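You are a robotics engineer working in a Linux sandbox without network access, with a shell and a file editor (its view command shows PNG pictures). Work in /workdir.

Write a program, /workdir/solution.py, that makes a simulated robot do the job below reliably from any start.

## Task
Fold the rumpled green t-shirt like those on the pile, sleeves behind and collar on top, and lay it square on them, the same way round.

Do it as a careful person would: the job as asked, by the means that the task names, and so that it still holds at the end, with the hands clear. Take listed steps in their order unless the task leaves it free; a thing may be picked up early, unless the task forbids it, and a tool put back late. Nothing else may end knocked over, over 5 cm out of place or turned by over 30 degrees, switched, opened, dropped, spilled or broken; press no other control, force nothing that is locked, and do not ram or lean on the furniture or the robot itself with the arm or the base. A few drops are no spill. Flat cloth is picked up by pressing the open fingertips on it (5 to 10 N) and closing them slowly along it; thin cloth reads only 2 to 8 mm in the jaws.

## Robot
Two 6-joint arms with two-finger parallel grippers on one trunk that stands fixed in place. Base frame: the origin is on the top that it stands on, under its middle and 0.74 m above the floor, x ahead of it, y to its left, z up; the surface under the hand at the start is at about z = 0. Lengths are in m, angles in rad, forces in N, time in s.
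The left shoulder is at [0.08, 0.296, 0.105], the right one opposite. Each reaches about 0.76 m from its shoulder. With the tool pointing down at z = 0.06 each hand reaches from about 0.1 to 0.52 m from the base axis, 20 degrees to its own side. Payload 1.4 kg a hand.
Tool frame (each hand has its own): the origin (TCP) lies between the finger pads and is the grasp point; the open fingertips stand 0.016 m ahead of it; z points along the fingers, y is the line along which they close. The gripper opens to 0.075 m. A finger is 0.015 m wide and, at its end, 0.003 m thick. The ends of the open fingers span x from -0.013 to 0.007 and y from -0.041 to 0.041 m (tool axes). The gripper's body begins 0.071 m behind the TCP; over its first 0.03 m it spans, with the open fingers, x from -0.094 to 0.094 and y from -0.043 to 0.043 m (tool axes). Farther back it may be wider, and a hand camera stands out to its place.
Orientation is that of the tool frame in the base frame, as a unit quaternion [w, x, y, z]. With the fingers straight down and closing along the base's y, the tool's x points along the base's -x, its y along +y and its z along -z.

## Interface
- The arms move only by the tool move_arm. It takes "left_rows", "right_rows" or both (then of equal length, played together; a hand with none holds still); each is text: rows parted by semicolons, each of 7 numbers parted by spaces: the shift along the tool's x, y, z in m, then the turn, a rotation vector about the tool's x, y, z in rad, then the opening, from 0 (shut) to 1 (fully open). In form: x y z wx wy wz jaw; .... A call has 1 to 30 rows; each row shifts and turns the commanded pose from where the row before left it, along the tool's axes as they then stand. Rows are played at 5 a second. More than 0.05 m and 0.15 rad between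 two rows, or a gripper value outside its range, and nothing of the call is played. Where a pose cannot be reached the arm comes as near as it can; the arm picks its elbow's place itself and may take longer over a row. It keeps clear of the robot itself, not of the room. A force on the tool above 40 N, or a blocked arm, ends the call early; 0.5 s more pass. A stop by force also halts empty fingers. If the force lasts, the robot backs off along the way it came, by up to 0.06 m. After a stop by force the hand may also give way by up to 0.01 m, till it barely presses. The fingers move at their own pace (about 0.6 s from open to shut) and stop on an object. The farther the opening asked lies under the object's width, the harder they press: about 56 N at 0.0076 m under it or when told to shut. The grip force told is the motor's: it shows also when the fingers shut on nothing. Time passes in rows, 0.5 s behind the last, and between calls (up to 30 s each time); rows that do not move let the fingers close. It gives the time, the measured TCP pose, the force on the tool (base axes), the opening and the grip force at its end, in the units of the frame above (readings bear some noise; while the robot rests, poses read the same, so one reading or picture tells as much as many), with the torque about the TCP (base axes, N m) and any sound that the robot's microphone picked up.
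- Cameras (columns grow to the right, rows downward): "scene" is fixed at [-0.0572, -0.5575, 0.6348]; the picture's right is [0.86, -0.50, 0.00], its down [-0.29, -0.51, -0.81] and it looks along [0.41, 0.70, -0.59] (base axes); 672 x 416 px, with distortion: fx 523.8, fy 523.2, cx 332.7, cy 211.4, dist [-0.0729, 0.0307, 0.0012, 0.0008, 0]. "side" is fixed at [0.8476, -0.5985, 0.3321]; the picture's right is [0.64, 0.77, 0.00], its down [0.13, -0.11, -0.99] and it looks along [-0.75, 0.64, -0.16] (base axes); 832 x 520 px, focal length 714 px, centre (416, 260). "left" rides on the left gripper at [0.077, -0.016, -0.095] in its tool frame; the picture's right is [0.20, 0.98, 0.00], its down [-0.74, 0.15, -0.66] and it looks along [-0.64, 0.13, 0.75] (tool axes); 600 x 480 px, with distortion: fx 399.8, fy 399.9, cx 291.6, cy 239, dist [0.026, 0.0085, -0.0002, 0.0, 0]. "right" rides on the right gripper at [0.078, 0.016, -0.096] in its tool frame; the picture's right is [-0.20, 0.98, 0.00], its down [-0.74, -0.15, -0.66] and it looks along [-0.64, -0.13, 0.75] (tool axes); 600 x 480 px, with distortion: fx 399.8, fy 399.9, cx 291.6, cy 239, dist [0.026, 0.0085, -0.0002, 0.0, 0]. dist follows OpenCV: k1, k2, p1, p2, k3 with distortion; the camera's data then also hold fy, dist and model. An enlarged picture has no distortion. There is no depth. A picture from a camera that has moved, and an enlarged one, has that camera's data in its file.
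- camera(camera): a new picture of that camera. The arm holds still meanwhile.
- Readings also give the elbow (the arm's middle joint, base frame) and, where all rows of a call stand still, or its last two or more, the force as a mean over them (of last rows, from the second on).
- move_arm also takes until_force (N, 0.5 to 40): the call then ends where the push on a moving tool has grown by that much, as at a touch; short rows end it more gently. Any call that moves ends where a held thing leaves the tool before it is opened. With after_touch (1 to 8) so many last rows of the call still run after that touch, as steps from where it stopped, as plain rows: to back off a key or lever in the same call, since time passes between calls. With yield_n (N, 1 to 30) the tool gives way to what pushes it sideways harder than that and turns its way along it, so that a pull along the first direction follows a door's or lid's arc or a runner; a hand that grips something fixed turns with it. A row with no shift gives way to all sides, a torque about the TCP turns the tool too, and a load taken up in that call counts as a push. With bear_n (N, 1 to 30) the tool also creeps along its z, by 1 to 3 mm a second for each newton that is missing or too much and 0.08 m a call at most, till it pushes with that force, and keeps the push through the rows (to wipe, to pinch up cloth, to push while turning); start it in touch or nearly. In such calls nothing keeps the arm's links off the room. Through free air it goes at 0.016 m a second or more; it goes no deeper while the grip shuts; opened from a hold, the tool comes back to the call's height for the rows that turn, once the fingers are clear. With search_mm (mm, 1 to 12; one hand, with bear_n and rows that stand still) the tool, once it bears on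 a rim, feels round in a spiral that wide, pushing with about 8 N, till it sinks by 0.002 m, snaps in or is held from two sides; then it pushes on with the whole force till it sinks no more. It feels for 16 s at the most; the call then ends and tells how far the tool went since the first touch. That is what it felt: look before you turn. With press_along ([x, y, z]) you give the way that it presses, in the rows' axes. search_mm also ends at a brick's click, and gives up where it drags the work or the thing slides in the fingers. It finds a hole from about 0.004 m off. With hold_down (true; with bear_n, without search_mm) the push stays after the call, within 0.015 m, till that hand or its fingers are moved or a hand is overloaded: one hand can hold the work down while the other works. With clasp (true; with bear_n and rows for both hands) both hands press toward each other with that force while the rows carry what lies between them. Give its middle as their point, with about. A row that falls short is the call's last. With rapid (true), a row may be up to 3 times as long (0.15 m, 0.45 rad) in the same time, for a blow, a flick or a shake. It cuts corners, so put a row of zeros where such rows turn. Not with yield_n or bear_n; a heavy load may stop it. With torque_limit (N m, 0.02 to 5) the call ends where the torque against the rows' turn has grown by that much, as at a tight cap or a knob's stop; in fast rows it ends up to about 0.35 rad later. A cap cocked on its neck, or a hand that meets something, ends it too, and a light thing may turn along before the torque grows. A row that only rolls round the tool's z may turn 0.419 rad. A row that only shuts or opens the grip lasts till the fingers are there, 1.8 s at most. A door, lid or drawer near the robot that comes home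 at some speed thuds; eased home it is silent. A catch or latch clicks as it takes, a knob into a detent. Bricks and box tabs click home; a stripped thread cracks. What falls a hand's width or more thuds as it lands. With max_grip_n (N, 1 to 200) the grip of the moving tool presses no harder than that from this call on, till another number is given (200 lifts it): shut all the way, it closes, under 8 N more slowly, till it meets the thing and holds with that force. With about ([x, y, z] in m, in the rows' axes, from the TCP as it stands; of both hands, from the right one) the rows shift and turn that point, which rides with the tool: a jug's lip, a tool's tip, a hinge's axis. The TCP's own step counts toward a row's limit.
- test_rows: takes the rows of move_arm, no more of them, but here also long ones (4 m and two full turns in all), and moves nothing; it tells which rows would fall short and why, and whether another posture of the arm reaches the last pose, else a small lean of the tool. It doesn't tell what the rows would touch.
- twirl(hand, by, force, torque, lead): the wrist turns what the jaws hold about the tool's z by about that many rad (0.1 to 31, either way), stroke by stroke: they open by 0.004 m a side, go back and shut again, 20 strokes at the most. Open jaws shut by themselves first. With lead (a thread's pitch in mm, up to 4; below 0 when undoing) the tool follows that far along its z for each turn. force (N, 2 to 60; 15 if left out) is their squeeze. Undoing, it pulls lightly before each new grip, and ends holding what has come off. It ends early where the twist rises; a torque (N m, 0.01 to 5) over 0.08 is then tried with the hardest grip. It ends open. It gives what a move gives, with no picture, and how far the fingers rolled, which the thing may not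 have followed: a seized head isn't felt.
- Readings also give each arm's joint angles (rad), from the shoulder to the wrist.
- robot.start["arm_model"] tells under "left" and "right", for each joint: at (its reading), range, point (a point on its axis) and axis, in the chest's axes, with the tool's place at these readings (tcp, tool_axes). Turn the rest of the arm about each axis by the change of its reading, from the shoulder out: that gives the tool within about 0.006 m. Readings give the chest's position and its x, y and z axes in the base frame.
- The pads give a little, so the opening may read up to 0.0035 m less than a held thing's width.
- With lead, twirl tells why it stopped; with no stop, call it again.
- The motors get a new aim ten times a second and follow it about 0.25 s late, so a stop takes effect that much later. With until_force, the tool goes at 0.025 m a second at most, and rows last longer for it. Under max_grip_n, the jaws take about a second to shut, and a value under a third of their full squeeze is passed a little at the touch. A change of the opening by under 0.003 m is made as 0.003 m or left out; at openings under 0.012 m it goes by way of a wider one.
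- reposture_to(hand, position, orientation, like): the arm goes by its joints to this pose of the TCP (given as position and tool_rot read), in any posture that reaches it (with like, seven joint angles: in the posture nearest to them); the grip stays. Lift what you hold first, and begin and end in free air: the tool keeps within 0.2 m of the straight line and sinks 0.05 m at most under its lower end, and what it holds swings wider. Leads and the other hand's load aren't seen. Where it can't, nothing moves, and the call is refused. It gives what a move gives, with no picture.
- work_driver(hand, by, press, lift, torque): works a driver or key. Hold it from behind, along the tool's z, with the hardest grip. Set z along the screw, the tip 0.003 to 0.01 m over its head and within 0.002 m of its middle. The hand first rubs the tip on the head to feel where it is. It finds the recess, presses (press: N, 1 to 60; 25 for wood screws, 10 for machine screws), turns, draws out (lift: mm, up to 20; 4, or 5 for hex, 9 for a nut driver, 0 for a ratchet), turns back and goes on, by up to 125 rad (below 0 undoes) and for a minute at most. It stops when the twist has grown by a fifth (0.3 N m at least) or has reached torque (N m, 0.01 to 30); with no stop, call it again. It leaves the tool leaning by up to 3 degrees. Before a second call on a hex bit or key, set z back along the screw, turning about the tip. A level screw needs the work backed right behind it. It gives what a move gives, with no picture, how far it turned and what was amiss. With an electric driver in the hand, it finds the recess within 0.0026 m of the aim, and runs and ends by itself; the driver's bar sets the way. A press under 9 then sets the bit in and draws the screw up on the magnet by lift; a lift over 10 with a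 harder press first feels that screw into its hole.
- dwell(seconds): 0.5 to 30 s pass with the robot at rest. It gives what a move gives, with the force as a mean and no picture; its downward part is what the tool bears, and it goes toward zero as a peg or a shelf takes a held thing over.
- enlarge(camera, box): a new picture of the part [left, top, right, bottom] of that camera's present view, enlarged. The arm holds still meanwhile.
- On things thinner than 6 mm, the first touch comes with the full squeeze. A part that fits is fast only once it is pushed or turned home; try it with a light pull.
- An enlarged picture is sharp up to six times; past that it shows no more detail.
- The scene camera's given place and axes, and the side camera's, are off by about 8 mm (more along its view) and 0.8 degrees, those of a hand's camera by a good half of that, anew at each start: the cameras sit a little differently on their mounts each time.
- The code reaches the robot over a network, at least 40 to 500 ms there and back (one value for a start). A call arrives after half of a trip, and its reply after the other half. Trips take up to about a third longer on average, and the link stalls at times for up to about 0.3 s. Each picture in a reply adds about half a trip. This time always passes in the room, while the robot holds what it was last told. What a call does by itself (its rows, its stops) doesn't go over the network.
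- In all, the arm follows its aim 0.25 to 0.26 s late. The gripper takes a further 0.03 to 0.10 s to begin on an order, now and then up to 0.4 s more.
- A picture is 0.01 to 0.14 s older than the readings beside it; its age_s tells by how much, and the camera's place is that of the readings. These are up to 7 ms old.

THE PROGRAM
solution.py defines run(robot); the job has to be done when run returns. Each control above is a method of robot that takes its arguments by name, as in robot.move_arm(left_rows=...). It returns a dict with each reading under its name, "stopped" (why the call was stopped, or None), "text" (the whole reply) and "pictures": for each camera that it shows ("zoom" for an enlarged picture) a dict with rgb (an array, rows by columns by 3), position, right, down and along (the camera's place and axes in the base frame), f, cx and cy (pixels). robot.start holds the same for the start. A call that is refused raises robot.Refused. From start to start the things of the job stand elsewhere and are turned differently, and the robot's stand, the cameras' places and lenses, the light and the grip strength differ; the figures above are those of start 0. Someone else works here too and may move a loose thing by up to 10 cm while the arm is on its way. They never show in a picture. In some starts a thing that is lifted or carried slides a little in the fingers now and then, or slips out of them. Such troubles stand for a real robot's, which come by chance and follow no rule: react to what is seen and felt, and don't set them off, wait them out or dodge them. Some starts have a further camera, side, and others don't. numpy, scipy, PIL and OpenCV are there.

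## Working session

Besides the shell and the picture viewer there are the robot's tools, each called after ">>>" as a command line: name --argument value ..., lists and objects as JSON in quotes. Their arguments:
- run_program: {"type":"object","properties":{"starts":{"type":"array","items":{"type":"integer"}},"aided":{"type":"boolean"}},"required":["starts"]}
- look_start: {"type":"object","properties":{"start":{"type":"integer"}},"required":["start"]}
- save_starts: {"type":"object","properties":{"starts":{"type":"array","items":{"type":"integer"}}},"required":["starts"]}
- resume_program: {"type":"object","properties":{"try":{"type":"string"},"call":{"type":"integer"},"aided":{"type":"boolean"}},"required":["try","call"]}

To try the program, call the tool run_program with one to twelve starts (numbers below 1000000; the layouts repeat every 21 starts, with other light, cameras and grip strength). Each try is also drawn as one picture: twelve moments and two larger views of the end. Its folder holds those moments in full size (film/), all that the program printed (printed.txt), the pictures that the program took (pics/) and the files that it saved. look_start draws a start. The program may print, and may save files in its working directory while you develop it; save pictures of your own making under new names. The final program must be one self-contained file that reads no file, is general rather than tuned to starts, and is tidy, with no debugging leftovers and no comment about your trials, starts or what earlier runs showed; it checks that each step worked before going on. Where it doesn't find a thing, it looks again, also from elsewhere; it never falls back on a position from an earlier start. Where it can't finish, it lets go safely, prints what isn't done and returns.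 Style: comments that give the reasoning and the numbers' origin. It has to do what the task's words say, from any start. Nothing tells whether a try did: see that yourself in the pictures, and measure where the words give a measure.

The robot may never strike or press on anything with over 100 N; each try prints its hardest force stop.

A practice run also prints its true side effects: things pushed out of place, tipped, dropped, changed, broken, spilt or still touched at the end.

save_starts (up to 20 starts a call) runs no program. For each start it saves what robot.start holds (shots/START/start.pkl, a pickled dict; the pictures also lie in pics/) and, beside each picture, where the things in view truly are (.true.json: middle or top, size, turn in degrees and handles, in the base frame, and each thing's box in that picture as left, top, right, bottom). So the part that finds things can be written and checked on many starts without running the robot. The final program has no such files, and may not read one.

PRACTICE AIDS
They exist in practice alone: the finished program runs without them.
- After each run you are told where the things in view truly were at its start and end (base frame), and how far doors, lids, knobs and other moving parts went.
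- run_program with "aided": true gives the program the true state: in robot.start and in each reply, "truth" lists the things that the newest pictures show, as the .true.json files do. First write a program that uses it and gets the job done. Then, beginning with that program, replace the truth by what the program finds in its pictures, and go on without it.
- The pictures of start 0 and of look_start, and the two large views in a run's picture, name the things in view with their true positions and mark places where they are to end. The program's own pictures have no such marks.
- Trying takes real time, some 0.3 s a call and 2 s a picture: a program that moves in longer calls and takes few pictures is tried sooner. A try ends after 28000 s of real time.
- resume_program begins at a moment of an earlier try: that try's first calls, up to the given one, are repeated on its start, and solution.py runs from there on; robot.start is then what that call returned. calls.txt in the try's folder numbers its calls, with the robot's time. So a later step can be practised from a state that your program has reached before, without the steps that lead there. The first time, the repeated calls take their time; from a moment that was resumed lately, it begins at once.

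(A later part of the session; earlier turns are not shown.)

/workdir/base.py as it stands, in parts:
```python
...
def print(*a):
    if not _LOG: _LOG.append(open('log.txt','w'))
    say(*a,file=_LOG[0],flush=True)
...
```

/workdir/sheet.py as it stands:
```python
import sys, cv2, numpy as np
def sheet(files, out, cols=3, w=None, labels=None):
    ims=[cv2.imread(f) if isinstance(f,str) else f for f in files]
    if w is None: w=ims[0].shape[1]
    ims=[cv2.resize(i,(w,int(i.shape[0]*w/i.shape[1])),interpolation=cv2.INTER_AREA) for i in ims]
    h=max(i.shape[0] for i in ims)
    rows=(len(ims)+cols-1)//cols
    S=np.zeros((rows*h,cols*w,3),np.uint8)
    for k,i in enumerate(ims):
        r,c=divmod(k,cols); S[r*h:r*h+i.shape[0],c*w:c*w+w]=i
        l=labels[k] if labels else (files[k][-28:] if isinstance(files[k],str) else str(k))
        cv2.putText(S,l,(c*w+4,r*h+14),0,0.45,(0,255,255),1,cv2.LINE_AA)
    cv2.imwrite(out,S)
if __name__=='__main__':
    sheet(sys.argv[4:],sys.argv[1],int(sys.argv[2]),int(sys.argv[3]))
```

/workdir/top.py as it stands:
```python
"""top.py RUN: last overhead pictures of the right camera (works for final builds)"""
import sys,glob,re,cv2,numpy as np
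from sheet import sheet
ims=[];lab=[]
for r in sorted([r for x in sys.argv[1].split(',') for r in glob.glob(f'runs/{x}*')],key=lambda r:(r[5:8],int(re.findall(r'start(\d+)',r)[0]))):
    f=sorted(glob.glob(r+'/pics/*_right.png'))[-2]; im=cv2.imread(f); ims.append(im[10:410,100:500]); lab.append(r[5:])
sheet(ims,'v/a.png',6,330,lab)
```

>>> run_program --starts '[3003,3004,3005,3006,3007,3008,3009,3010,3011,3012,3013,3014]'

```text
start 3003: the program ran to its end; ended at 361 s after 174 calls; force stops 0; side effects: none; picture: runs/057_start3003/film.png
truly, at the start (base frame, m): green t-shirt middle [0.252, 0.024, 0.009], its own corners (two of the hem, then the upper outer ends) [[0.054, 0.009, 0.002], [0.245, -0.136, 0.002], [0.403, -0.12, 0.002], [0.18, 0.248, 0.003]], the middle of its top edge [0.404, 0.105, 0.002], 64% lying open; folded green t-shirt middle [0.506, -0.296, 0.031], turned -44.0 degrees; folded green t-shirt middle [0.519, -0.294, 0.01], turned -46.0 degrees
truly, at the end (base frame, m): green t-shirt middle [0.507, -0.292, 0.054], its own corners (two of the hem, then the upper outer ends) [[0.576, -0.238, 0.044], [0.57, -0.254, 0.043], [0.491, -0.268, 0.042], [0.554, -0.302, 0.051]], the middle of its top edge [0.597, -0.212, 0.043], 29% lying open; folded green t-shirt middle [0.519, -0.279, 0.031], turned -45.0 degrees; folded green t-shirt middle [0.525, -0.268, 0.01], turned -45.0 degrees

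start 3004: the program ran to its end; ended at 337 s after 168 calls; force stops 0; side effects: none; picture: runs/057_start3004/film.png
truly, at the start (base frame, m): green t-shirt middle [0.238, 0.058, 0.009], its own corners (two of the hem, then the upper outer ends) [[0.043, 0.021, 0.002], [0.248, -0.102, 0.002], [0.404, -0.069, 0.002], [0.142, 0.273, 0.003]], the middle of its top edge [0.38, 0.155, 0.002], 63% lying open; folded green t-shirt middle [0.506, -0.296, 0.031], turned -44.0 degrees; folded green t-shirt middle [0.519, -0.294, 0.01], turned -46.0 degrees
truly, at the end (base frame, m): green t-shirt middle [0.496, -0.305, 0.055], its own corners (two of the hem, then the upper outer ends) [[0.559, -0.238, 0.043], [0.538, -0.247, 0.043], [0.493, -0.277, 0.043], [0.549, -0.301, 0.055]], the middle of its top edge [0.578, -0.236, 0.046], 26% lying open; folded green t-shirt middle [0.506, -0.295, 0.031], turned -45.0 degrees; folded green t-shirt middle [0.513, -0.281, 0.01], turned -44.0 degrees

start 3005: the program ran to its end; ended at 536 s after 245 calls; force stops 0; side effects: none; picture: runs/057_start3005/film.png
truly, at the start (base frame, m): green t-shirt middle [0.291, -0.058, 0.009], its own corners (two of the hem, then the upper outer ends) [[0.174, 0.104, 0.002], [0.151, -0.135, 0.002], [0.247, -0.262, 0.002], [0.444, 0.121, 0.003]], the middle of its top edge [0.44, -0.145, 0.002], 63% lying open; folded green t-shirt middle [0.248, -0.467, 0.031], turned -89.0 degrees; folded green t-shirt middle [0.259, -0.474, 0.01], turned -91.0 degrees
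truly, at the end (base frame, m): green t-shirt middle [0.23, -0.473, 0.055], its own corners (two of the hem, then the upper outer ends) [[0.313, -0.468, 0.044], [0.301, -0.472, 0.043], [0.264, -0.469, 0.043], [0.256, -0.514, 0.06]], the middle of its top edge [0.344, -0.49, 0.044], 28% lying open; folded green t-shirt middle [0.241, -0.471, 0.031], turned -94.0 degrees; folded green t-shirt middle [0.253, -0.471, 0.01], turned -93.0 degrees

start 3006: the program ran to its end; ended at 515 s after 238 calls; force stops 0; side effects: none; picture: runs/057_start3006/film.png
truly, at the start (base frame, m): green t-shirt middle [0.274, -0.023, 0.009], its own corners (two of the hem, then the upper outer ends) [[0.162, 0.141, 0.002], [0.131, -0.097, 0.002], [0.224, -0.226, 0.002], [0.432, 0.151, 0.003]], the middle of its top edge [0.42, -0.115, 0.002], 64% lying open; folded green t-shirt middle [0.298, -0.417, 0.031], turned -89.0 degrees; folded green t-shirt middle [0.309, -0.424, 0.01], turned -91.0 degrees
truly, at the end (base frame, m): green t-shirt middle [0.274, -0.41, 0.052], its own corners (two of the hem, then the upper outer ends) [[0.362, -0.394, 0.043], [0.353, -0.411, 0.043], [0.302, -0.382, 0.043], [0.294, -0.457, 0.051]], the middle of its top edge [0.391, -0.397, 0.043], 29% lying open; folded green t-shirt middle [0.285, -0.401, 0.031], turned -87.0 degrees; folded green t-shirt middle [0.299, -0.403, 0.01], turned -89.0 degrees

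start 3007: the program ran to its end; ended at 400 s after 173 calls; force stops 0; side effects: none; picture: runs/057_start3007/film.png
truly, at the start (base frame, m): green t-shirt middle [0.243, 0.03, 0.009], its own corners (two of the hem, then the upper outer ends) [[0.047, 0.069, 0.002], [0.193, -0.122, 0.002], [0.349, -0.15, 0.002], [0.233, 0.265, 0.003]], the middle of its top edge [0.41, 0.068, 0.002], 63% lying open; folded green t-shirt middle [0.541, -0.331, 0.031], turned -44.0 degrees; folded green t-shirt middle [0.554, -0.329, 0.01], turned -46.0 degrees
truly, at the end (base frame, m): green t-shirt middle [0.546, -0.329, 0.054], its own corners (two of the hem, then the upper outer ends) [[0.6, -0.247, 0.049], [0.59, -0.267, 0.043], [0.548, -0.291, 0.042], [0.59, -0.335, 0.055]], the middle of its top edge [0.632, -0.263, 0.045], 27% lying open; folded green t-shirt middle [0.546, -0.322, 0.031], turned -53.0 degrees; folded green t-shirt middle [0.555, -0.315, 0.01], turned -52.0 degrees

start 3008: the program ran to its end; ended at 304 s after 156 calls; force stops 0; side effects: none; picture: runs/057_start3008/film.png
truly, at the start (base frame, m): green t-shirt middle [0.228, -0.015, 0.009], its own corners (two of the hem, then the upper outer ends) [[0.035, -0.062, 0.002], [0.247, -0.174, 0.002], [0.401, -0.133, 0.002], [0.121, 0.195, 0.003]], the middle of its top edge [0.365, 0.09, 0.002], 64% lying open; folded green t-shirt middle [0.506, -0.296, 0.031], turned -44.0 degrees; folded green t-shirt middle [0.519, -0.294, 0.01], turned -46.0 degrees
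truly, at the end (base frame, m): green t-shirt middle [0.503, -0.305, 0.054], its own corners (two of the hem, then the upper outer ends) [[0.57, -0.24, 0.043], [0.551, -0.252, 0.043], [0.527, -0.277, 0.043], [0.548, -0.322, 0.053]], the middle of its top edge [0.597, -0.24, 0.044], 27% lying open; folded green t-shirt middle [0.509, -0.294, 0.031], turned -52.0 degrees; folded green t-shirt middle [0.519, -0.288, 0.01], turned -52.0 degrees

start 3009: the program ran to its end; ended at 354 s after 172 calls; force stops 0; side effects: none; picture: runs/057_start3009/film.png
truly, at the start (base frame, m): green t-shirt middle [0.289, 0.022, 0.009], its own corners (two of the hem, then the upper outer ends) [[0.09, 0.015, 0.002], [0.275, -0.137, 0.002], [0.434, -0.128, 0.002], [0.226, 0.249, 0.003]], the middle of its top edge [0.444, 0.097, 0.002], 64% lying open; folded green t-shirt middle [0.506, -0.296, 0.031], turned -44.0 degrees; folded green t-shirt middle [0.519, -0.294, 0.01], turned -46.0 degrees
truly, at the end (base frame, m): green t-shirt middle [0.501, -0.306, 0.053], its own corners (two of the hem, then the upper outer ends) [[0.557, -0.243, 0.05], [0.543, -0.262, 0.043], [0.479, -0.282, 0.043], [0.561, -0.306, 0.051]], the middle of its top edge [0.591, -0.226, 0.043], 28% lying open; folded green t-shirt middle [0.514, -0.292, 0.031], turned -45.0 degrees; folded green t-shirt middle [0.52, -0.276, 0.01], turned -44.0 degrees

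start 3010: the program ran to its end; ended at 318 s after 151 calls; force stops 0; side effects: none; picture: runs/057_start3010/film.png
truly, at the start (base frame, m): green t-shirt middle [0.238, 0.024, 0.009], its own corners (two of the hem, then the upper outer ends) [[0.043, 0.065, 0.002], [0.187, -0.127, 0.002], [0.343, -0.156, 0.002], [0.231, 0.26, 0.003]], the middle of its top edge [0.407, 0.06, 0.002], 64% lying open; folded green t-shirt middle [0.506, -0.296, 0.031], turned -44.0 degrees; folded green t-shirt middle [0.519, -0.294, 0.01], turned -46.0 degrees
truly, at the end (base frame, m): green t-shirt middle [0.513, -0.297, 0.054], its own corners (two of the hem, then the upper outer ends) [[0.578, -0.256, 0.051], [0.583, -0.253, 0.043], [0.519, -0.259, 0.043], [0.566, -0.314, 0.051]], the middle of its top edge [0.6, -0.225, 0.043], 28% lying open; folded green t-shirt middle [0.514, -0.288, 0.031], turned -50.0 degrees; folded green t-shirt middle [0.523, -0.282, 0.01], turned -51.0 degrees

start 3011: the program ran to its end; ended at 349 s after 171 calls; force stops 0; side effects: none; picture: runs/057_start3011/film.png
truly, at the start (base frame, m): green t-shirt middle [0.244, -0.036, 0.009], its own corners (two of the hem, then the upper outer ends) [[0.055, -0.098, 0.002], [0.275, -0.193, 0.002], [0.425, -0.14, 0.002], [0.119, 0.164, 0.003]], the middle of its top edge [0.371, 0.08, 0.002], 64% lying open; folded green t-shirt middle [0.506, -0.296, 0.031], turned -44.0 degrees; folded green t-shirt middle [0.519, -0.294, 0.01], turned -46.0 degrees
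truly, at the end (base frame, m): green t-shirt middle [0.498, -0.297, 0.053], its own corners (two of the hem, then the upper outer ends) [[0.534, -0.237, 0.046], [0.556, -0.267, 0.043], [0.518, -0.276, 0.042], [0.547, -0.263, 0.046]], the middle of its top edge [0.592, -0.235, 0.043], 30% lying open; folded green t-shirt middle [0.508, -0.293, 0.031], turned -50.0 degrees; folded green t-shirt middle [0.512, -0.279, 0.01], turned -48.0 degrees

start 3012: the program ran to its end; ended at 509 s after 250 calls; force stops 0; side effects: none; picture: runs/057_start3012/film.png
truly, at the start (base frame, m): green t-shirt middle [0.221, -0.092, 0.009], its own corners (two of the hem, then the upper outer ends) [[0.087, 0.056, 0.002], [0.09, -0.184, 0.002], [0.199, -0.3, 0.002], [0.354, 0.102, 0.003]], the middle of its top edge [0.378, -0.162, 0.002], 64% lying open; folded green t-shirt middle [0.198, -0.517, 0.031], turned -89.0 degrees; folded green t-shirt middle [0.209, -0.524, 0.01], turned -91.0 degrees
truly, at the end (base frame, m): green t-shirt middle [0.203, -0.528, 0.053], its own corners (two of the hem, then the upper outer ends) [[0.298, -0.523, 0.051], [0.262, -0.531, 0.043], [0.209, -0.502, 0.043], [0.233, -0.567, 0.05]], the middle of its top edge [0.316, -0.538, 0.044], 28% lying open; folded green t-shirt middle [0.215, -0.531, 0.031], turned -93.0 degrees; folded green t-shirt middle [0.217, -0.533, 0.01], turned -92.0 degrees

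start 3013: the program ran to its end; ended at 456 s after 225 calls; force stops 0; side effects: none; picture: runs/057_start3013/film.png
truly, at the start (base frame, m): green t-shirt middle [0.291, 0.029, 0.009], its own corners (two of the hem, then the upper outer ends) [[0.136, 0.155, 0.002], [0.176, -0.082, 0.002], [0.302, -0.179, 0.002], [0.392, 0.242, 0.003]], the middle of its top edge [0.457, -0.016, 0.002], 64% lying open; folded green t-shirt middle [0.298, -0.417, 0.031], turned -89.0 degrees; folded green t-shirt middle [0.309, -0.424, 0.01], turned -91.0 degrees
truly, at the end (base frame, m): green t-shirt middle [0.289, -0.431, 0.054], its own corners (two of the hem, then the upper outer ends) [[0.339, -0.427, 0.054], [0.358, -0.437, 0.043], [0.326, -0.409, 0.042], [0.326, -0.46, 0.056]], the middle of its top edge [0.404, -0.437, 0.043], 29% lying open; folded green t-shirt middle [0.296, -0.434, 0.031], turned -90.0 degrees; folded green t-shirt middle [0.307, -0.432, 0.01], turned -91.0 degrees

start 3014: the program ran to its end; ended at 376 s after 169 calls; force stops 0; side effects: none; picture: runs/057_start3014/film.png
truly, at the start (base frame, m): green t-shirt middle [0.269, -0.09, 0.009], its own corners (two of the hem, then the upper outer ends) [[0.076, -0.136, 0.002], [0.287, -0.249, 0.002], [0.441, -0.209, 0.002], [0.163, 0.12, 0.003]], the middle of its top edge [0.407, 0.014, 0.002], 64% lying open; folded green t-shirt middle [0.541, -0.331, 0.031], turned -44.0 degrees; folded green t-shirt middle [0.554, -0.329, 0.01], turned -46.0 degrees
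truly, at the end (base frame, m): green t-shirt middle [0.524, -0.337, 0.055], its own corners (two of the hem, then the upper outer ends) [[0.572, -0.26, 0.053], [0.563, -0.291, 0.043], [0.51, -0.308, 0.043], [0.582, -0.347, 0.06]], the middle of its top edge [0.618, -0.275, 0.046], 26% lying open; folded green t-shirt middle [0.537, -0.325, 0.031], turned -52.0 degrees; folded green t-shirt middle [0.547, -0.317, 0.01], turned -50.0 degrees
```

```bash
cd /workdir && python top.py 057 && ls -la v/a.png && cmp solution.py keep/final_057.py && echo same
```

```text
-rw-r--r-- 1 agent agent 1711796 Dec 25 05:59 v/a.png
same
```

View /workdir/v/a.png

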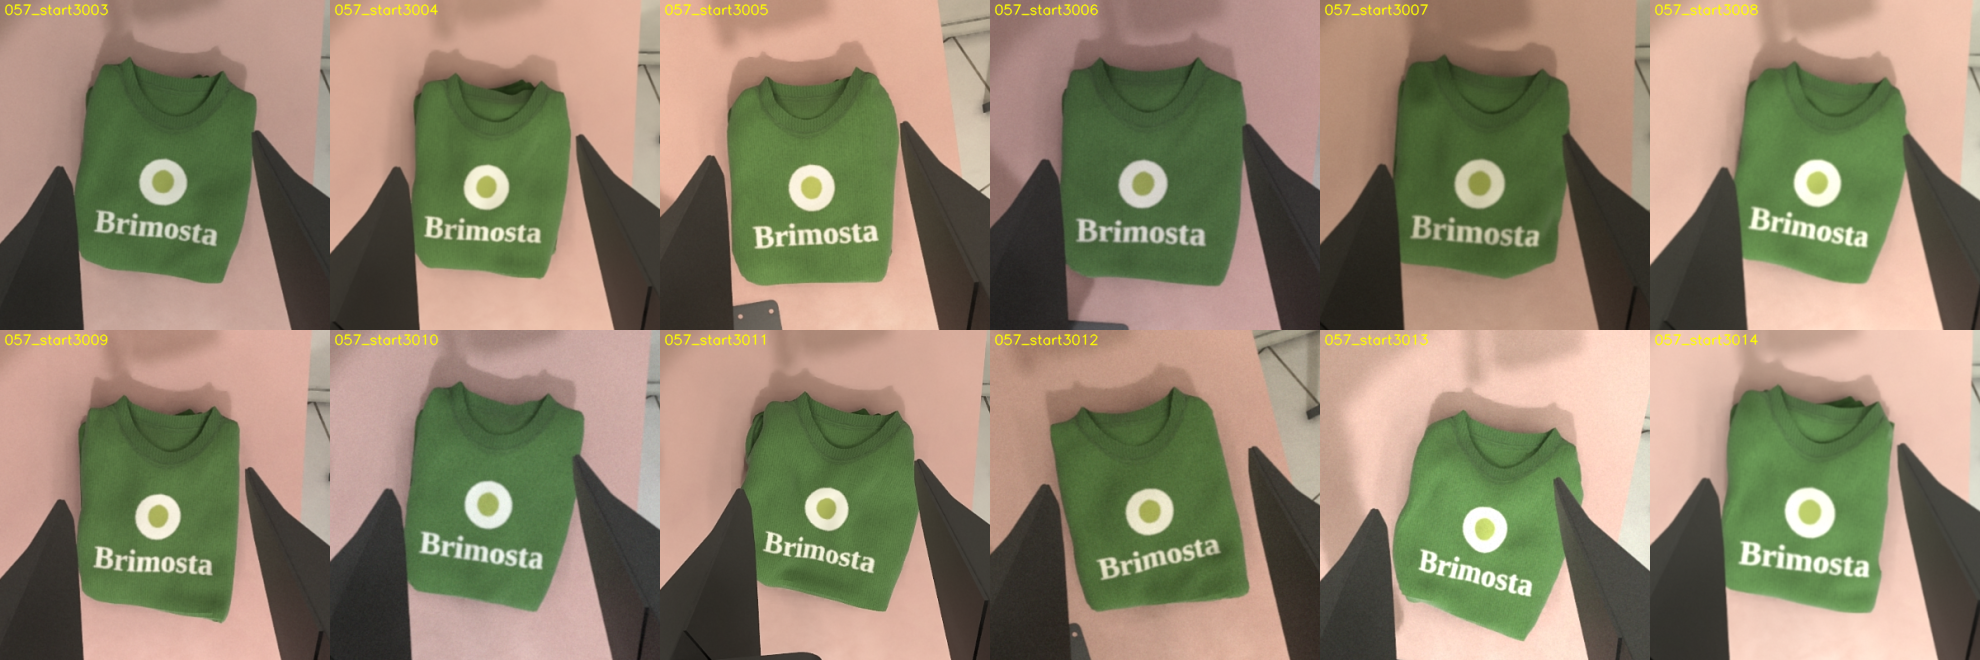

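```bash
cd /workdir && ls; ls -d tries/057* 2>/dev/null | head -20; cat top.py
```

```text
__pycache__
base.py
cal1.py
cal2.py
cal3.py
cal4.py
cal5.py
cal6.py
e1.py
e2.py
e3.py
e4.py
e5.py
e6.py
e7.py
e8.py
ends.py
final.sh
keep
kin.py
lib.py
maps.py
meas.py
mk.sh
mock.py
off.py
opt.py
ortho.py
pics
ref_mask.pkl
res.py
runs
sheet.py
shots
show.py
solution.py
src
stacks.py
start0
t1.py
t14.py
t15.py
t16.py
t17.py
t18.py
t19.py
t2.py
t20.py
t21.py
t22.py
t23.py
t24.py
t25.py
t26.py
t27.py
t28.py
t29.py
t30.py
t31.py
t32.py
t33.py
t34.py
t35.py
t36.py
t37.py
t38.py
t40.py
t41.py
t42.py
t43.py
t44.py
t45.py
t46.py
t47.py
t48.py
t49.py
t50.py
t51.py
top.py
v
variants.json
views.py
"""top.py RUN: last overhead pictures of the right camera (works for final builds)"""
import sys,glob,re,cv2,numpy as np
from sheet import sheet
ims=[];lab=[]
for r in sorted([r for x in sys.argv[1].split(',') for r in glob.glob(f'runs/{x}*')],key=lambda r:(r[5:8],int(re.findall(r'start(\d+)',r)[0]))):
    f=sorted(glob.glob(r+'/pics/*_right.png'))[-2]; im=cv2.imread(f); ims.append(im[10:410,100:500]); lab.append(r[5:])
sheet(ims,'v/a.png',6,330,lab)
```

```bash
cd /workdir && ls runs/057_start3011 runs/057_start3011/film; ls runs/057_start3011/pics | tail -20
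```

```text
runs/057_start3011:
calls.txt
film
film.png
pics
printed.txt
solution.py

runs/057_start3011/film:
00_0s.png
01_18s.png
02_45s.png
03_66s.png
04_85s.png
05_106s.png
06_136s.png
07_167s.png
08_200s.png
09_239s.png
10_308s.png
11_349s.png
122_right.json
122_right.png
124_right.json
124_right.png
136_right.json
136_right.png
138_right.json
138_right.png
141_left.json
141_left.png
142_right.json
142_right.png
177_right.json
177_right.png
179_right.json
179_right.png
200_right.json
200_right.png
203_right.json
203_right.png
```

```bash
cd /workdir && python - <<'E'
import cv2,glob,numpy as np
for s in (3011,3013):
    im=cv2.imread(f'runs/057_start{s}/film.png'); print(im.shape)
a=cv2.imread('runs/057_start3011/film.png'); b=cv2.imread('runs/057_start3013/film.png')
h=a.shape[0]
cv2.imwrite('v/a.png',np.vstack([a[int(h*.55):],b[int(h*.55):]]))
E
```

```text
(1000, 1280, 3)
(1000, 1280, 3)
```

View /workdir/v/a.png

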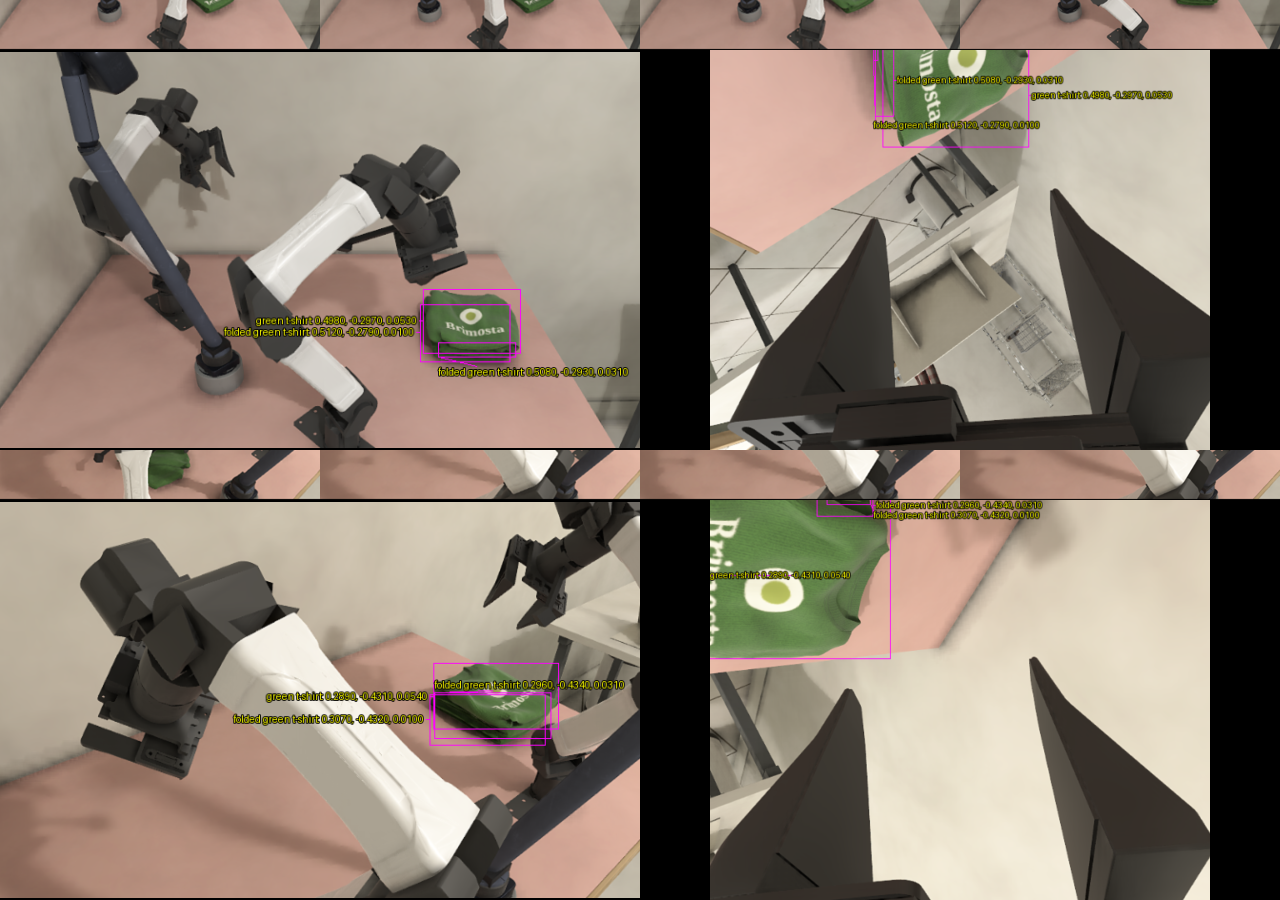

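>>> run_program --starts '[3015,3016,3017,3018,3019,3020,3021,3022,3023,4107,5218,6329]'

```text
start 3015: the program ran to its end; ended at 330 s after 170 calls; force stops 0; side effects: none; picture: runs/058_start3015/film.png
truly, at the start (base frame, m): green t-shirt middle [0.219, -0.058, 0.009], its own corners (two of the hem, then the upper outer ends) [[0.033, -0.127, 0.002], [0.256, -0.214, 0.002], [0.404, -0.155, 0.002], [0.088, 0.138, 0.003]], the middle of its top edge [0.343, 0.062, 0.002], 64% lying open; folded green t-shirt middle [0.506, -0.296, 0.031], turned -44.0 degrees; folded green t-shirt middle [0.519, -0.294, 0.01], turned -46.0 degrees
truly, at the end (base frame, m): green t-shirt middle [0.493, -0.309, 0.052], its own corners (two of the hem, then the upper outer ends) [[0.556, -0.232, 0.043], [0.54, -0.273, 0.043], [0.482, -0.289, 0.042], [0.547, -0.318, 0.055]], the middle of its top edge [0.583, -0.234, 0.044], 29% lying open; folded green t-shirt middle [0.502, -0.297, 0.031], turned -47.0 degrees; folded green t-shirt middle [0.511, -0.289, 0.01], turned -47.0 degrees

start 3016: the program ran to its end; ended at 328 s after 171 calls; force stops 0; side effects: none; picture: runs/058_start3016/film.png
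truly, at the start (base frame, m): green t-shirt middle [0.229, -0.064, 0.009], its own corners (two of the hem, then the upper outer ends) [[0.033, -0.099, 0.002], [0.238, -0.224, 0.002], [0.394, -0.193, 0.002], [0.135, 0.151, 0.003]], the middle of its top edge [0.372, 0.032, 0.002], 64% lying open; folded green t-shirt middle [0.506, -0.296, 0.031], turned -44.0 degrees; folded green t-shirt middle [0.519, -0.294, 0.01], turned -46.0 degrees
truly, at the end (base frame, m): green t-shirt middle [0.488, -0.322, 0.054], its own corners (two of the hem, then the upper outer ends) [[0.538, -0.251, 0.048], [0.529, -0.276, 0.043], [0.479, -0.288, 0.043], [0.544, -0.331, 0.056]], the middle of its top edge [0.579, -0.251, 0.044], 28% lying open; folded green t-shirt middle [0.495, -0.31, 0.031], turned -49.0 degrees; folded green t-shirt middle [0.507, -0.3, 0.01], turned -48.0 degrees

start 3017: the program ran to its end; ended at 318 s after 157 calls; force stops 0; side effects: none; picture: runs/058_start3017/film.png
truly, at the start (base frame, m): green t-shirt middle [0.235, 0.057, 0.009], its own corners (two of the hem, then the upper outer ends) [[0.039, 0.095, 0.002], [0.186, -0.095, 0.002], [0.343, -0.122, 0.002], [0.224, 0.293, 0.003]], the middle of its top edge [0.403, 0.096, 0.002], 63% lying open; folded green t-shirt middle [0.506, -0.296, 0.031], turned -44.0 degrees; folded green t-shirt middle [0.519, -0.294, 0.01], turned -46.0 degrees
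truly, at the end (base frame, m): green t-shirt middle [0.492, -0.283, 0.054], its own corners (two of the hem, then the upper outer ends) [[0.544, -0.232, 0.044], [0.555, -0.244, 0.044], [0.484, -0.254, 0.043], [0.549, -0.288, 0.051]], the middle of its top edge [0.59, -0.215, 0.043], 27% lying open; folded green t-shirt middle [0.504, -0.279, 0.031], turned -56.0 degrees; folded green t-shirt middle [0.515, -0.274, 0.01], turned -54.0 degrees

start 3018: the program ran to its end; ended at 294 s after 151 calls; force stops 0; side effects: none; picture: runs/058_start3018/film.png
truly, at the start (base frame, m): green t-shirt middle [0.265, 0.02, 0.009], its own corners (two of the hem, then the upper outer ends) [[0.066, 0.007, 0.002], [0.256, -0.14, 0.002], [0.415, -0.126, 0.002], [0.195, 0.245, 0.003]], the middle of its top edge [0.418, 0.099, 0.002], 64% lying open; folded green t-shirt middle [0.506, -0.296, 0.031], turned -44.0 degrees; folded green t-shirt middle [0.519, -0.294, 0.01], turned -46.0 degrees
truly, at the end (base frame, m): green t-shirt middle [0.496, -0.305, 0.053], its own corners (two of the hem, then the upper outer ends) [[0.565, -0.232, 0.043], [0.547, -0.266, 0.043], [0.479, -0.285, 0.042], [0.541, -0.307, 0.051]], the middle of its top edge [0.593, -0.238, 0.044], 29% lying open; folded green t-shirt middle [0.514, -0.292, 0.031], turned -49.0 degrees; folded green t-shirt middle [0.52, -0.281, 0.01], turned -48.0 degrees

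start 3019: the program ran to its end; ended at 540 s after 226 calls; force stops 0; side effects: none; picture: runs/058_start3019/film.png
truly, at the start (base frame, m): green t-shirt middle [0.282, 0.003, 0.009], its own corners (two of the hem, then the upper outer ends) [[0.173, 0.17, 0.002], [0.138, -0.067, 0.002], [0.227, -0.199, 0.002], [0.444, 0.174, 0.003]], the middle of its top edge [0.425, -0.092, 0.002], 64% lying open; folded green t-shirt middle [0.298, -0.417, 0.031], turned -89.0 degrees; folded green t-shirt middle [0.309, -0.424, 0.01], turned -91.0 degrees
truly, at the end (base frame, m): green t-shirt middle [0.298, -0.429, 0.055], its own corners (two of the hem, then the upper outer ends) [[0.381, -0.414, 0.044], [0.361, -0.419, 0.048], [0.335, -0.423, 0.042], [0.334, -0.466, 0.058]], the middle of its top edge [0.411, -0.441, 0.043], 26% lying open; folded green t-shirt middle [0.303, -0.429, 0.031], turned -91.0 degrees; folded green t-shirt middle [0.312, -0.429, 0.01], turned -92.0 degrees

start 3020: the program ran to its end; ended at 407 s after 221 calls; force stops 0; side effects: none; picture: runs/058_start3020/film.png
truly, at the start (base frame, m): green t-shirt middle [0.279, -0.172, 0.009], its own corners (two of the hem, then the upper outer ends) [[0.107, -0.072, 0.002], [0.182, -0.3, 0.002], [0.322, -0.377, 0.002], [0.347, 0.054, 0.003]], the middle of its top edge [0.45, -0.191, 0.002], 64% lying open; folded green t-shirt middle [0.198, -0.517, 0.031], turned -89.0 degrees; folded green t-shirt middle [0.209, -0.524, 0.01], turned -91.0 degrees
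truly, at the end (base frame, m): green t-shirt middle [0.199, -0.52, 0.054], its own corners (two of the hem, then the upper outer ends) [[0.281, -0.487, 0.043], [0.259, -0.494, 0.043], [0.208, -0.518, 0.043], [0.229, -0.551, 0.06]], the middle of its top edge [0.315, -0.503, 0.043], 27% lying open; folded green t-shirt middle [0.211, -0.523, 0.031], turned -73.0 degrees; folded green t-shirt middle [0.213, -0.524, 0.01], turned -75.0 degrees

start 3021: the program ran to its end; ended at 339 s after 167 calls; force stops 0; side effects: none; picture: runs/058_start3021/film.png
truly, at the start (base frame, m): green t-shirt middle [0.208, -0.052, 0.009], its own corners (two of the hem, then the upper outer ends) [[0.009, -0.068, 0.002], [0.202, -0.212, 0.002], [0.36, -0.195, 0.002], [0.134, 0.172, 0.003]], the middle of its top edge [0.359, 0.031, 0.002], 63% lying open; folded green t-shirt middle [0.506, -0.296, 0.031], turned -44.0 degrees; folded green t-shirt middle [0.519, -0.294, 0.01], turned -46.0 degrees
truly, at the end (base frame, m): green t-shirt middle [0.49, -0.311, 0.055], its own corners (two of the hem, then the upper outer ends) [[0.536, -0.25, 0.048], [0.516, -0.247, 0.043], [0.495, -0.289, 0.043], [0.537, -0.305, 0.055]], the middle of its top edge [0.566, -0.22, 0.042], 26% lying open; folded green t-shirt middle [0.495, -0.31, 0.031], turned -39.0 degrees; folded green t-shirt middle [0.499, -0.293, 0.01], turned -38.0 degrees

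start 3022: the program ran to its end; ended at 417 s after 226 calls; force stops 0; side effects: none; picture: runs/058_start3022/film.png
truly, at the start (base frame, m): green t-shirt middle [0.3, 0.038, 0.009], its own corners (two of the hem, then the upper outer ends) [[0.129, 0.14, 0.002], [0.202, -0.089, 0.002], [0.341, -0.167, 0.002], [0.37, 0.263, 0.003]], the middle of its top edge [0.471, 0.017, 0.002], 64% lying open; folded green t-shirt middle [0.298, -0.417, 0.031], turned -89.0 degrees; folded green t-shirt middle [0.309, -0.424, 0.01], turned -91.0 degrees
truly, at the end (base frame, m): green t-shirt middle [0.275, -0.438, 0.054], its own corners (two of the hem, then the upper outer ends) [[0.355, -0.441, 0.045], [0.364, -0.439, 0.046], [0.301, -0.457, 0.043], [0.289, -0.478, 0.059]], the middle of its top edge [0.383, -0.454, 0.046], 26% lying open; folded green t-shirt middle [0.281, -0.437, 0.031], turned -90.0 degrees; folded green t-shirt middle [0.294, -0.434, 0.01], turned -90.0 degrees

start 3023: the program ran to its end; ended at 320 s after 159 calls; force stops 0; side effects: none; picture: runs/058_start3023/film.png
truly, at the start (base frame, m): green t-shirt middle [0.235, 0.037, 0.009], its own corners (two of the hem, then the upper outer ends) [[0.037, 0.022, 0.002], [0.228, -0.123, 0.002], [0.387, -0.107, 0.002], [0.163, 0.261, 0.003]], the middle of its top edge [0.387, 0.118, 0.002], 63% lying open; folded green t-shirt middle [0.506, -0.296, 0.031], turned -44.0 degrees; folded green t-shirt middle [0.519, -0.294, 0.01], turned -46.0 degrees
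truly, at the end (base frame, m): green t-shirt middle [0.497, -0.293, 0.055], its own corners (two of the hem, then the upper outer ends) [[0.561, -0.246, 0.05], [0.57, -0.255, 0.044], [0.507, -0.254, 0.043], [0.549, -0.293, 0.054]], the middle of its top edge [0.587, -0.221, 0.043], 28% lying open; folded green t-shirt middle [0.505, -0.287, 0.031], turned -52.0 degrees; folded green t-shirt middle [0.514, -0.279, 0.01], turned -50.0 degrees

start 4107: the program ran to its end; ended at 307 s after 155 calls; force stops 0; side effects: none; picture: runs/058_start4107/film.png
truly, at the start (base frame, m): green t-shirt middle [0.219, -0.058, 0.009], its own corners (two of the hem, then the upper outer ends) [[0.033, -0.127, 0.002], [0.256, -0.214, 0.002], [0.404, -0.155, 0.002], [0.088, 0.138, 0.003]], the middle of its top edge [0.343, 0.062, 0.002], 64% lying open; folded green t-shirt middle [0.506, -0.296, 0.031], turned -44.0 degrees; folded green t-shirt middle [0.519, -0.294, 0.01], turned -46.0 degrees
truly, at the end (base frame, m): green t-shirt middle [0.498, -0.29, 0.055], its own corners (two of the hem, then the upper outer ends) [[0.566, -0.238, 0.043], [0.555, -0.237, 0.043], [0.515, -0.273, 0.043], [0.536, -0.292, 0.059]], the middle of its top edge [0.589, -0.22, 0.044], 27% lying open; folded green t-shirt middle [0.506, -0.284, 0.031], turned -49.0 degrees; folded green t-shirt middle [0.516, -0.277, 0.01], turned -51.0 degrees

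start 5218: the program ran to its end; ended at 428 s after 224 calls; force stops 0; side effects: none; picture: runs/058_start5218/film.png
truly, at the start (base frame, m): green t-shirt middle [0.291, 0.029, 0.009], its own corners (two of the hem, then the upper outer ends) [[0.136, 0.155, 0.002], [0.176, -0.082, 0.002], [0.302, -0.179, 0.002], [0.392, 0.242, 0.003]], the middle of its top edge [0.457, -0.016, 0.002], 64% lying open; folded green t-shirt middle [0.298, -0.417, 0.031], turned -89.0 degrees; folded green t-shirt middle [0.309, -0.424, 0.01], turned -91.0 degrees
truly, at the end (base frame, m): green t-shirt middle [0.269, -0.41, 0.054], its own corners (two of the hem, then the upper outer ends) [[0.368, -0.418, 0.048], [0.331, -0.406, 0.043], [0.281, -0.387, 0.043], [0.301, -0.457, 0.054]], the middle of its top edge [0.383, -0.432, 0.043], 26% lying open; folded green t-shirt middle [0.282, -0.416, 0.031], turned -97.0 degrees; folded green t-shirt middle [0.293, -0.42, 0.01], turned -97.0 degrees

start 6329: the program ran to its end; ended at 376 s after 169 calls; force stops 0; side effects: none; picture: runs/058_start6329/film.png
truly, at the start (base frame, m): green t-shirt middle [0.244, -0.036, 0.009], its own corners (two of the hem, then the upper outer ends) [[0.055, -0.098, 0.002], [0.275, -0.193, 0.002], [0.425, -0.14, 0.002], [0.119, 0.164, 0.003]], the middle of its top edge [0.371, 0.08, 0.002], 64% lying open; folded green t-shirt middle [0.506, -0.296, 0.031], turned -44.0 degrees; folded green t-shirt middle [0.519, -0.294, 0.01], turned -46.0 degrees
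truly, at the end (base frame, m): green t-shirt middle [0.503, -0.303, 0.055], its own corners (two of the hem, then the upper outer ends) [[0.558, -0.255, 0.055], [0.56, -0.263, 0.043], [0.495, -0.281, 0.043], [0.56, -0.3, 0.055]], the middle of its top edge [0.594, -0.244, 0.045], 26% lying open; folded green t-shirt middle [0.512, -0.295, 0.031], turned -52.0 degrees; folded green t-shirt middle [0.522, -0.288, 0.01], turned -52.0 degrees
```

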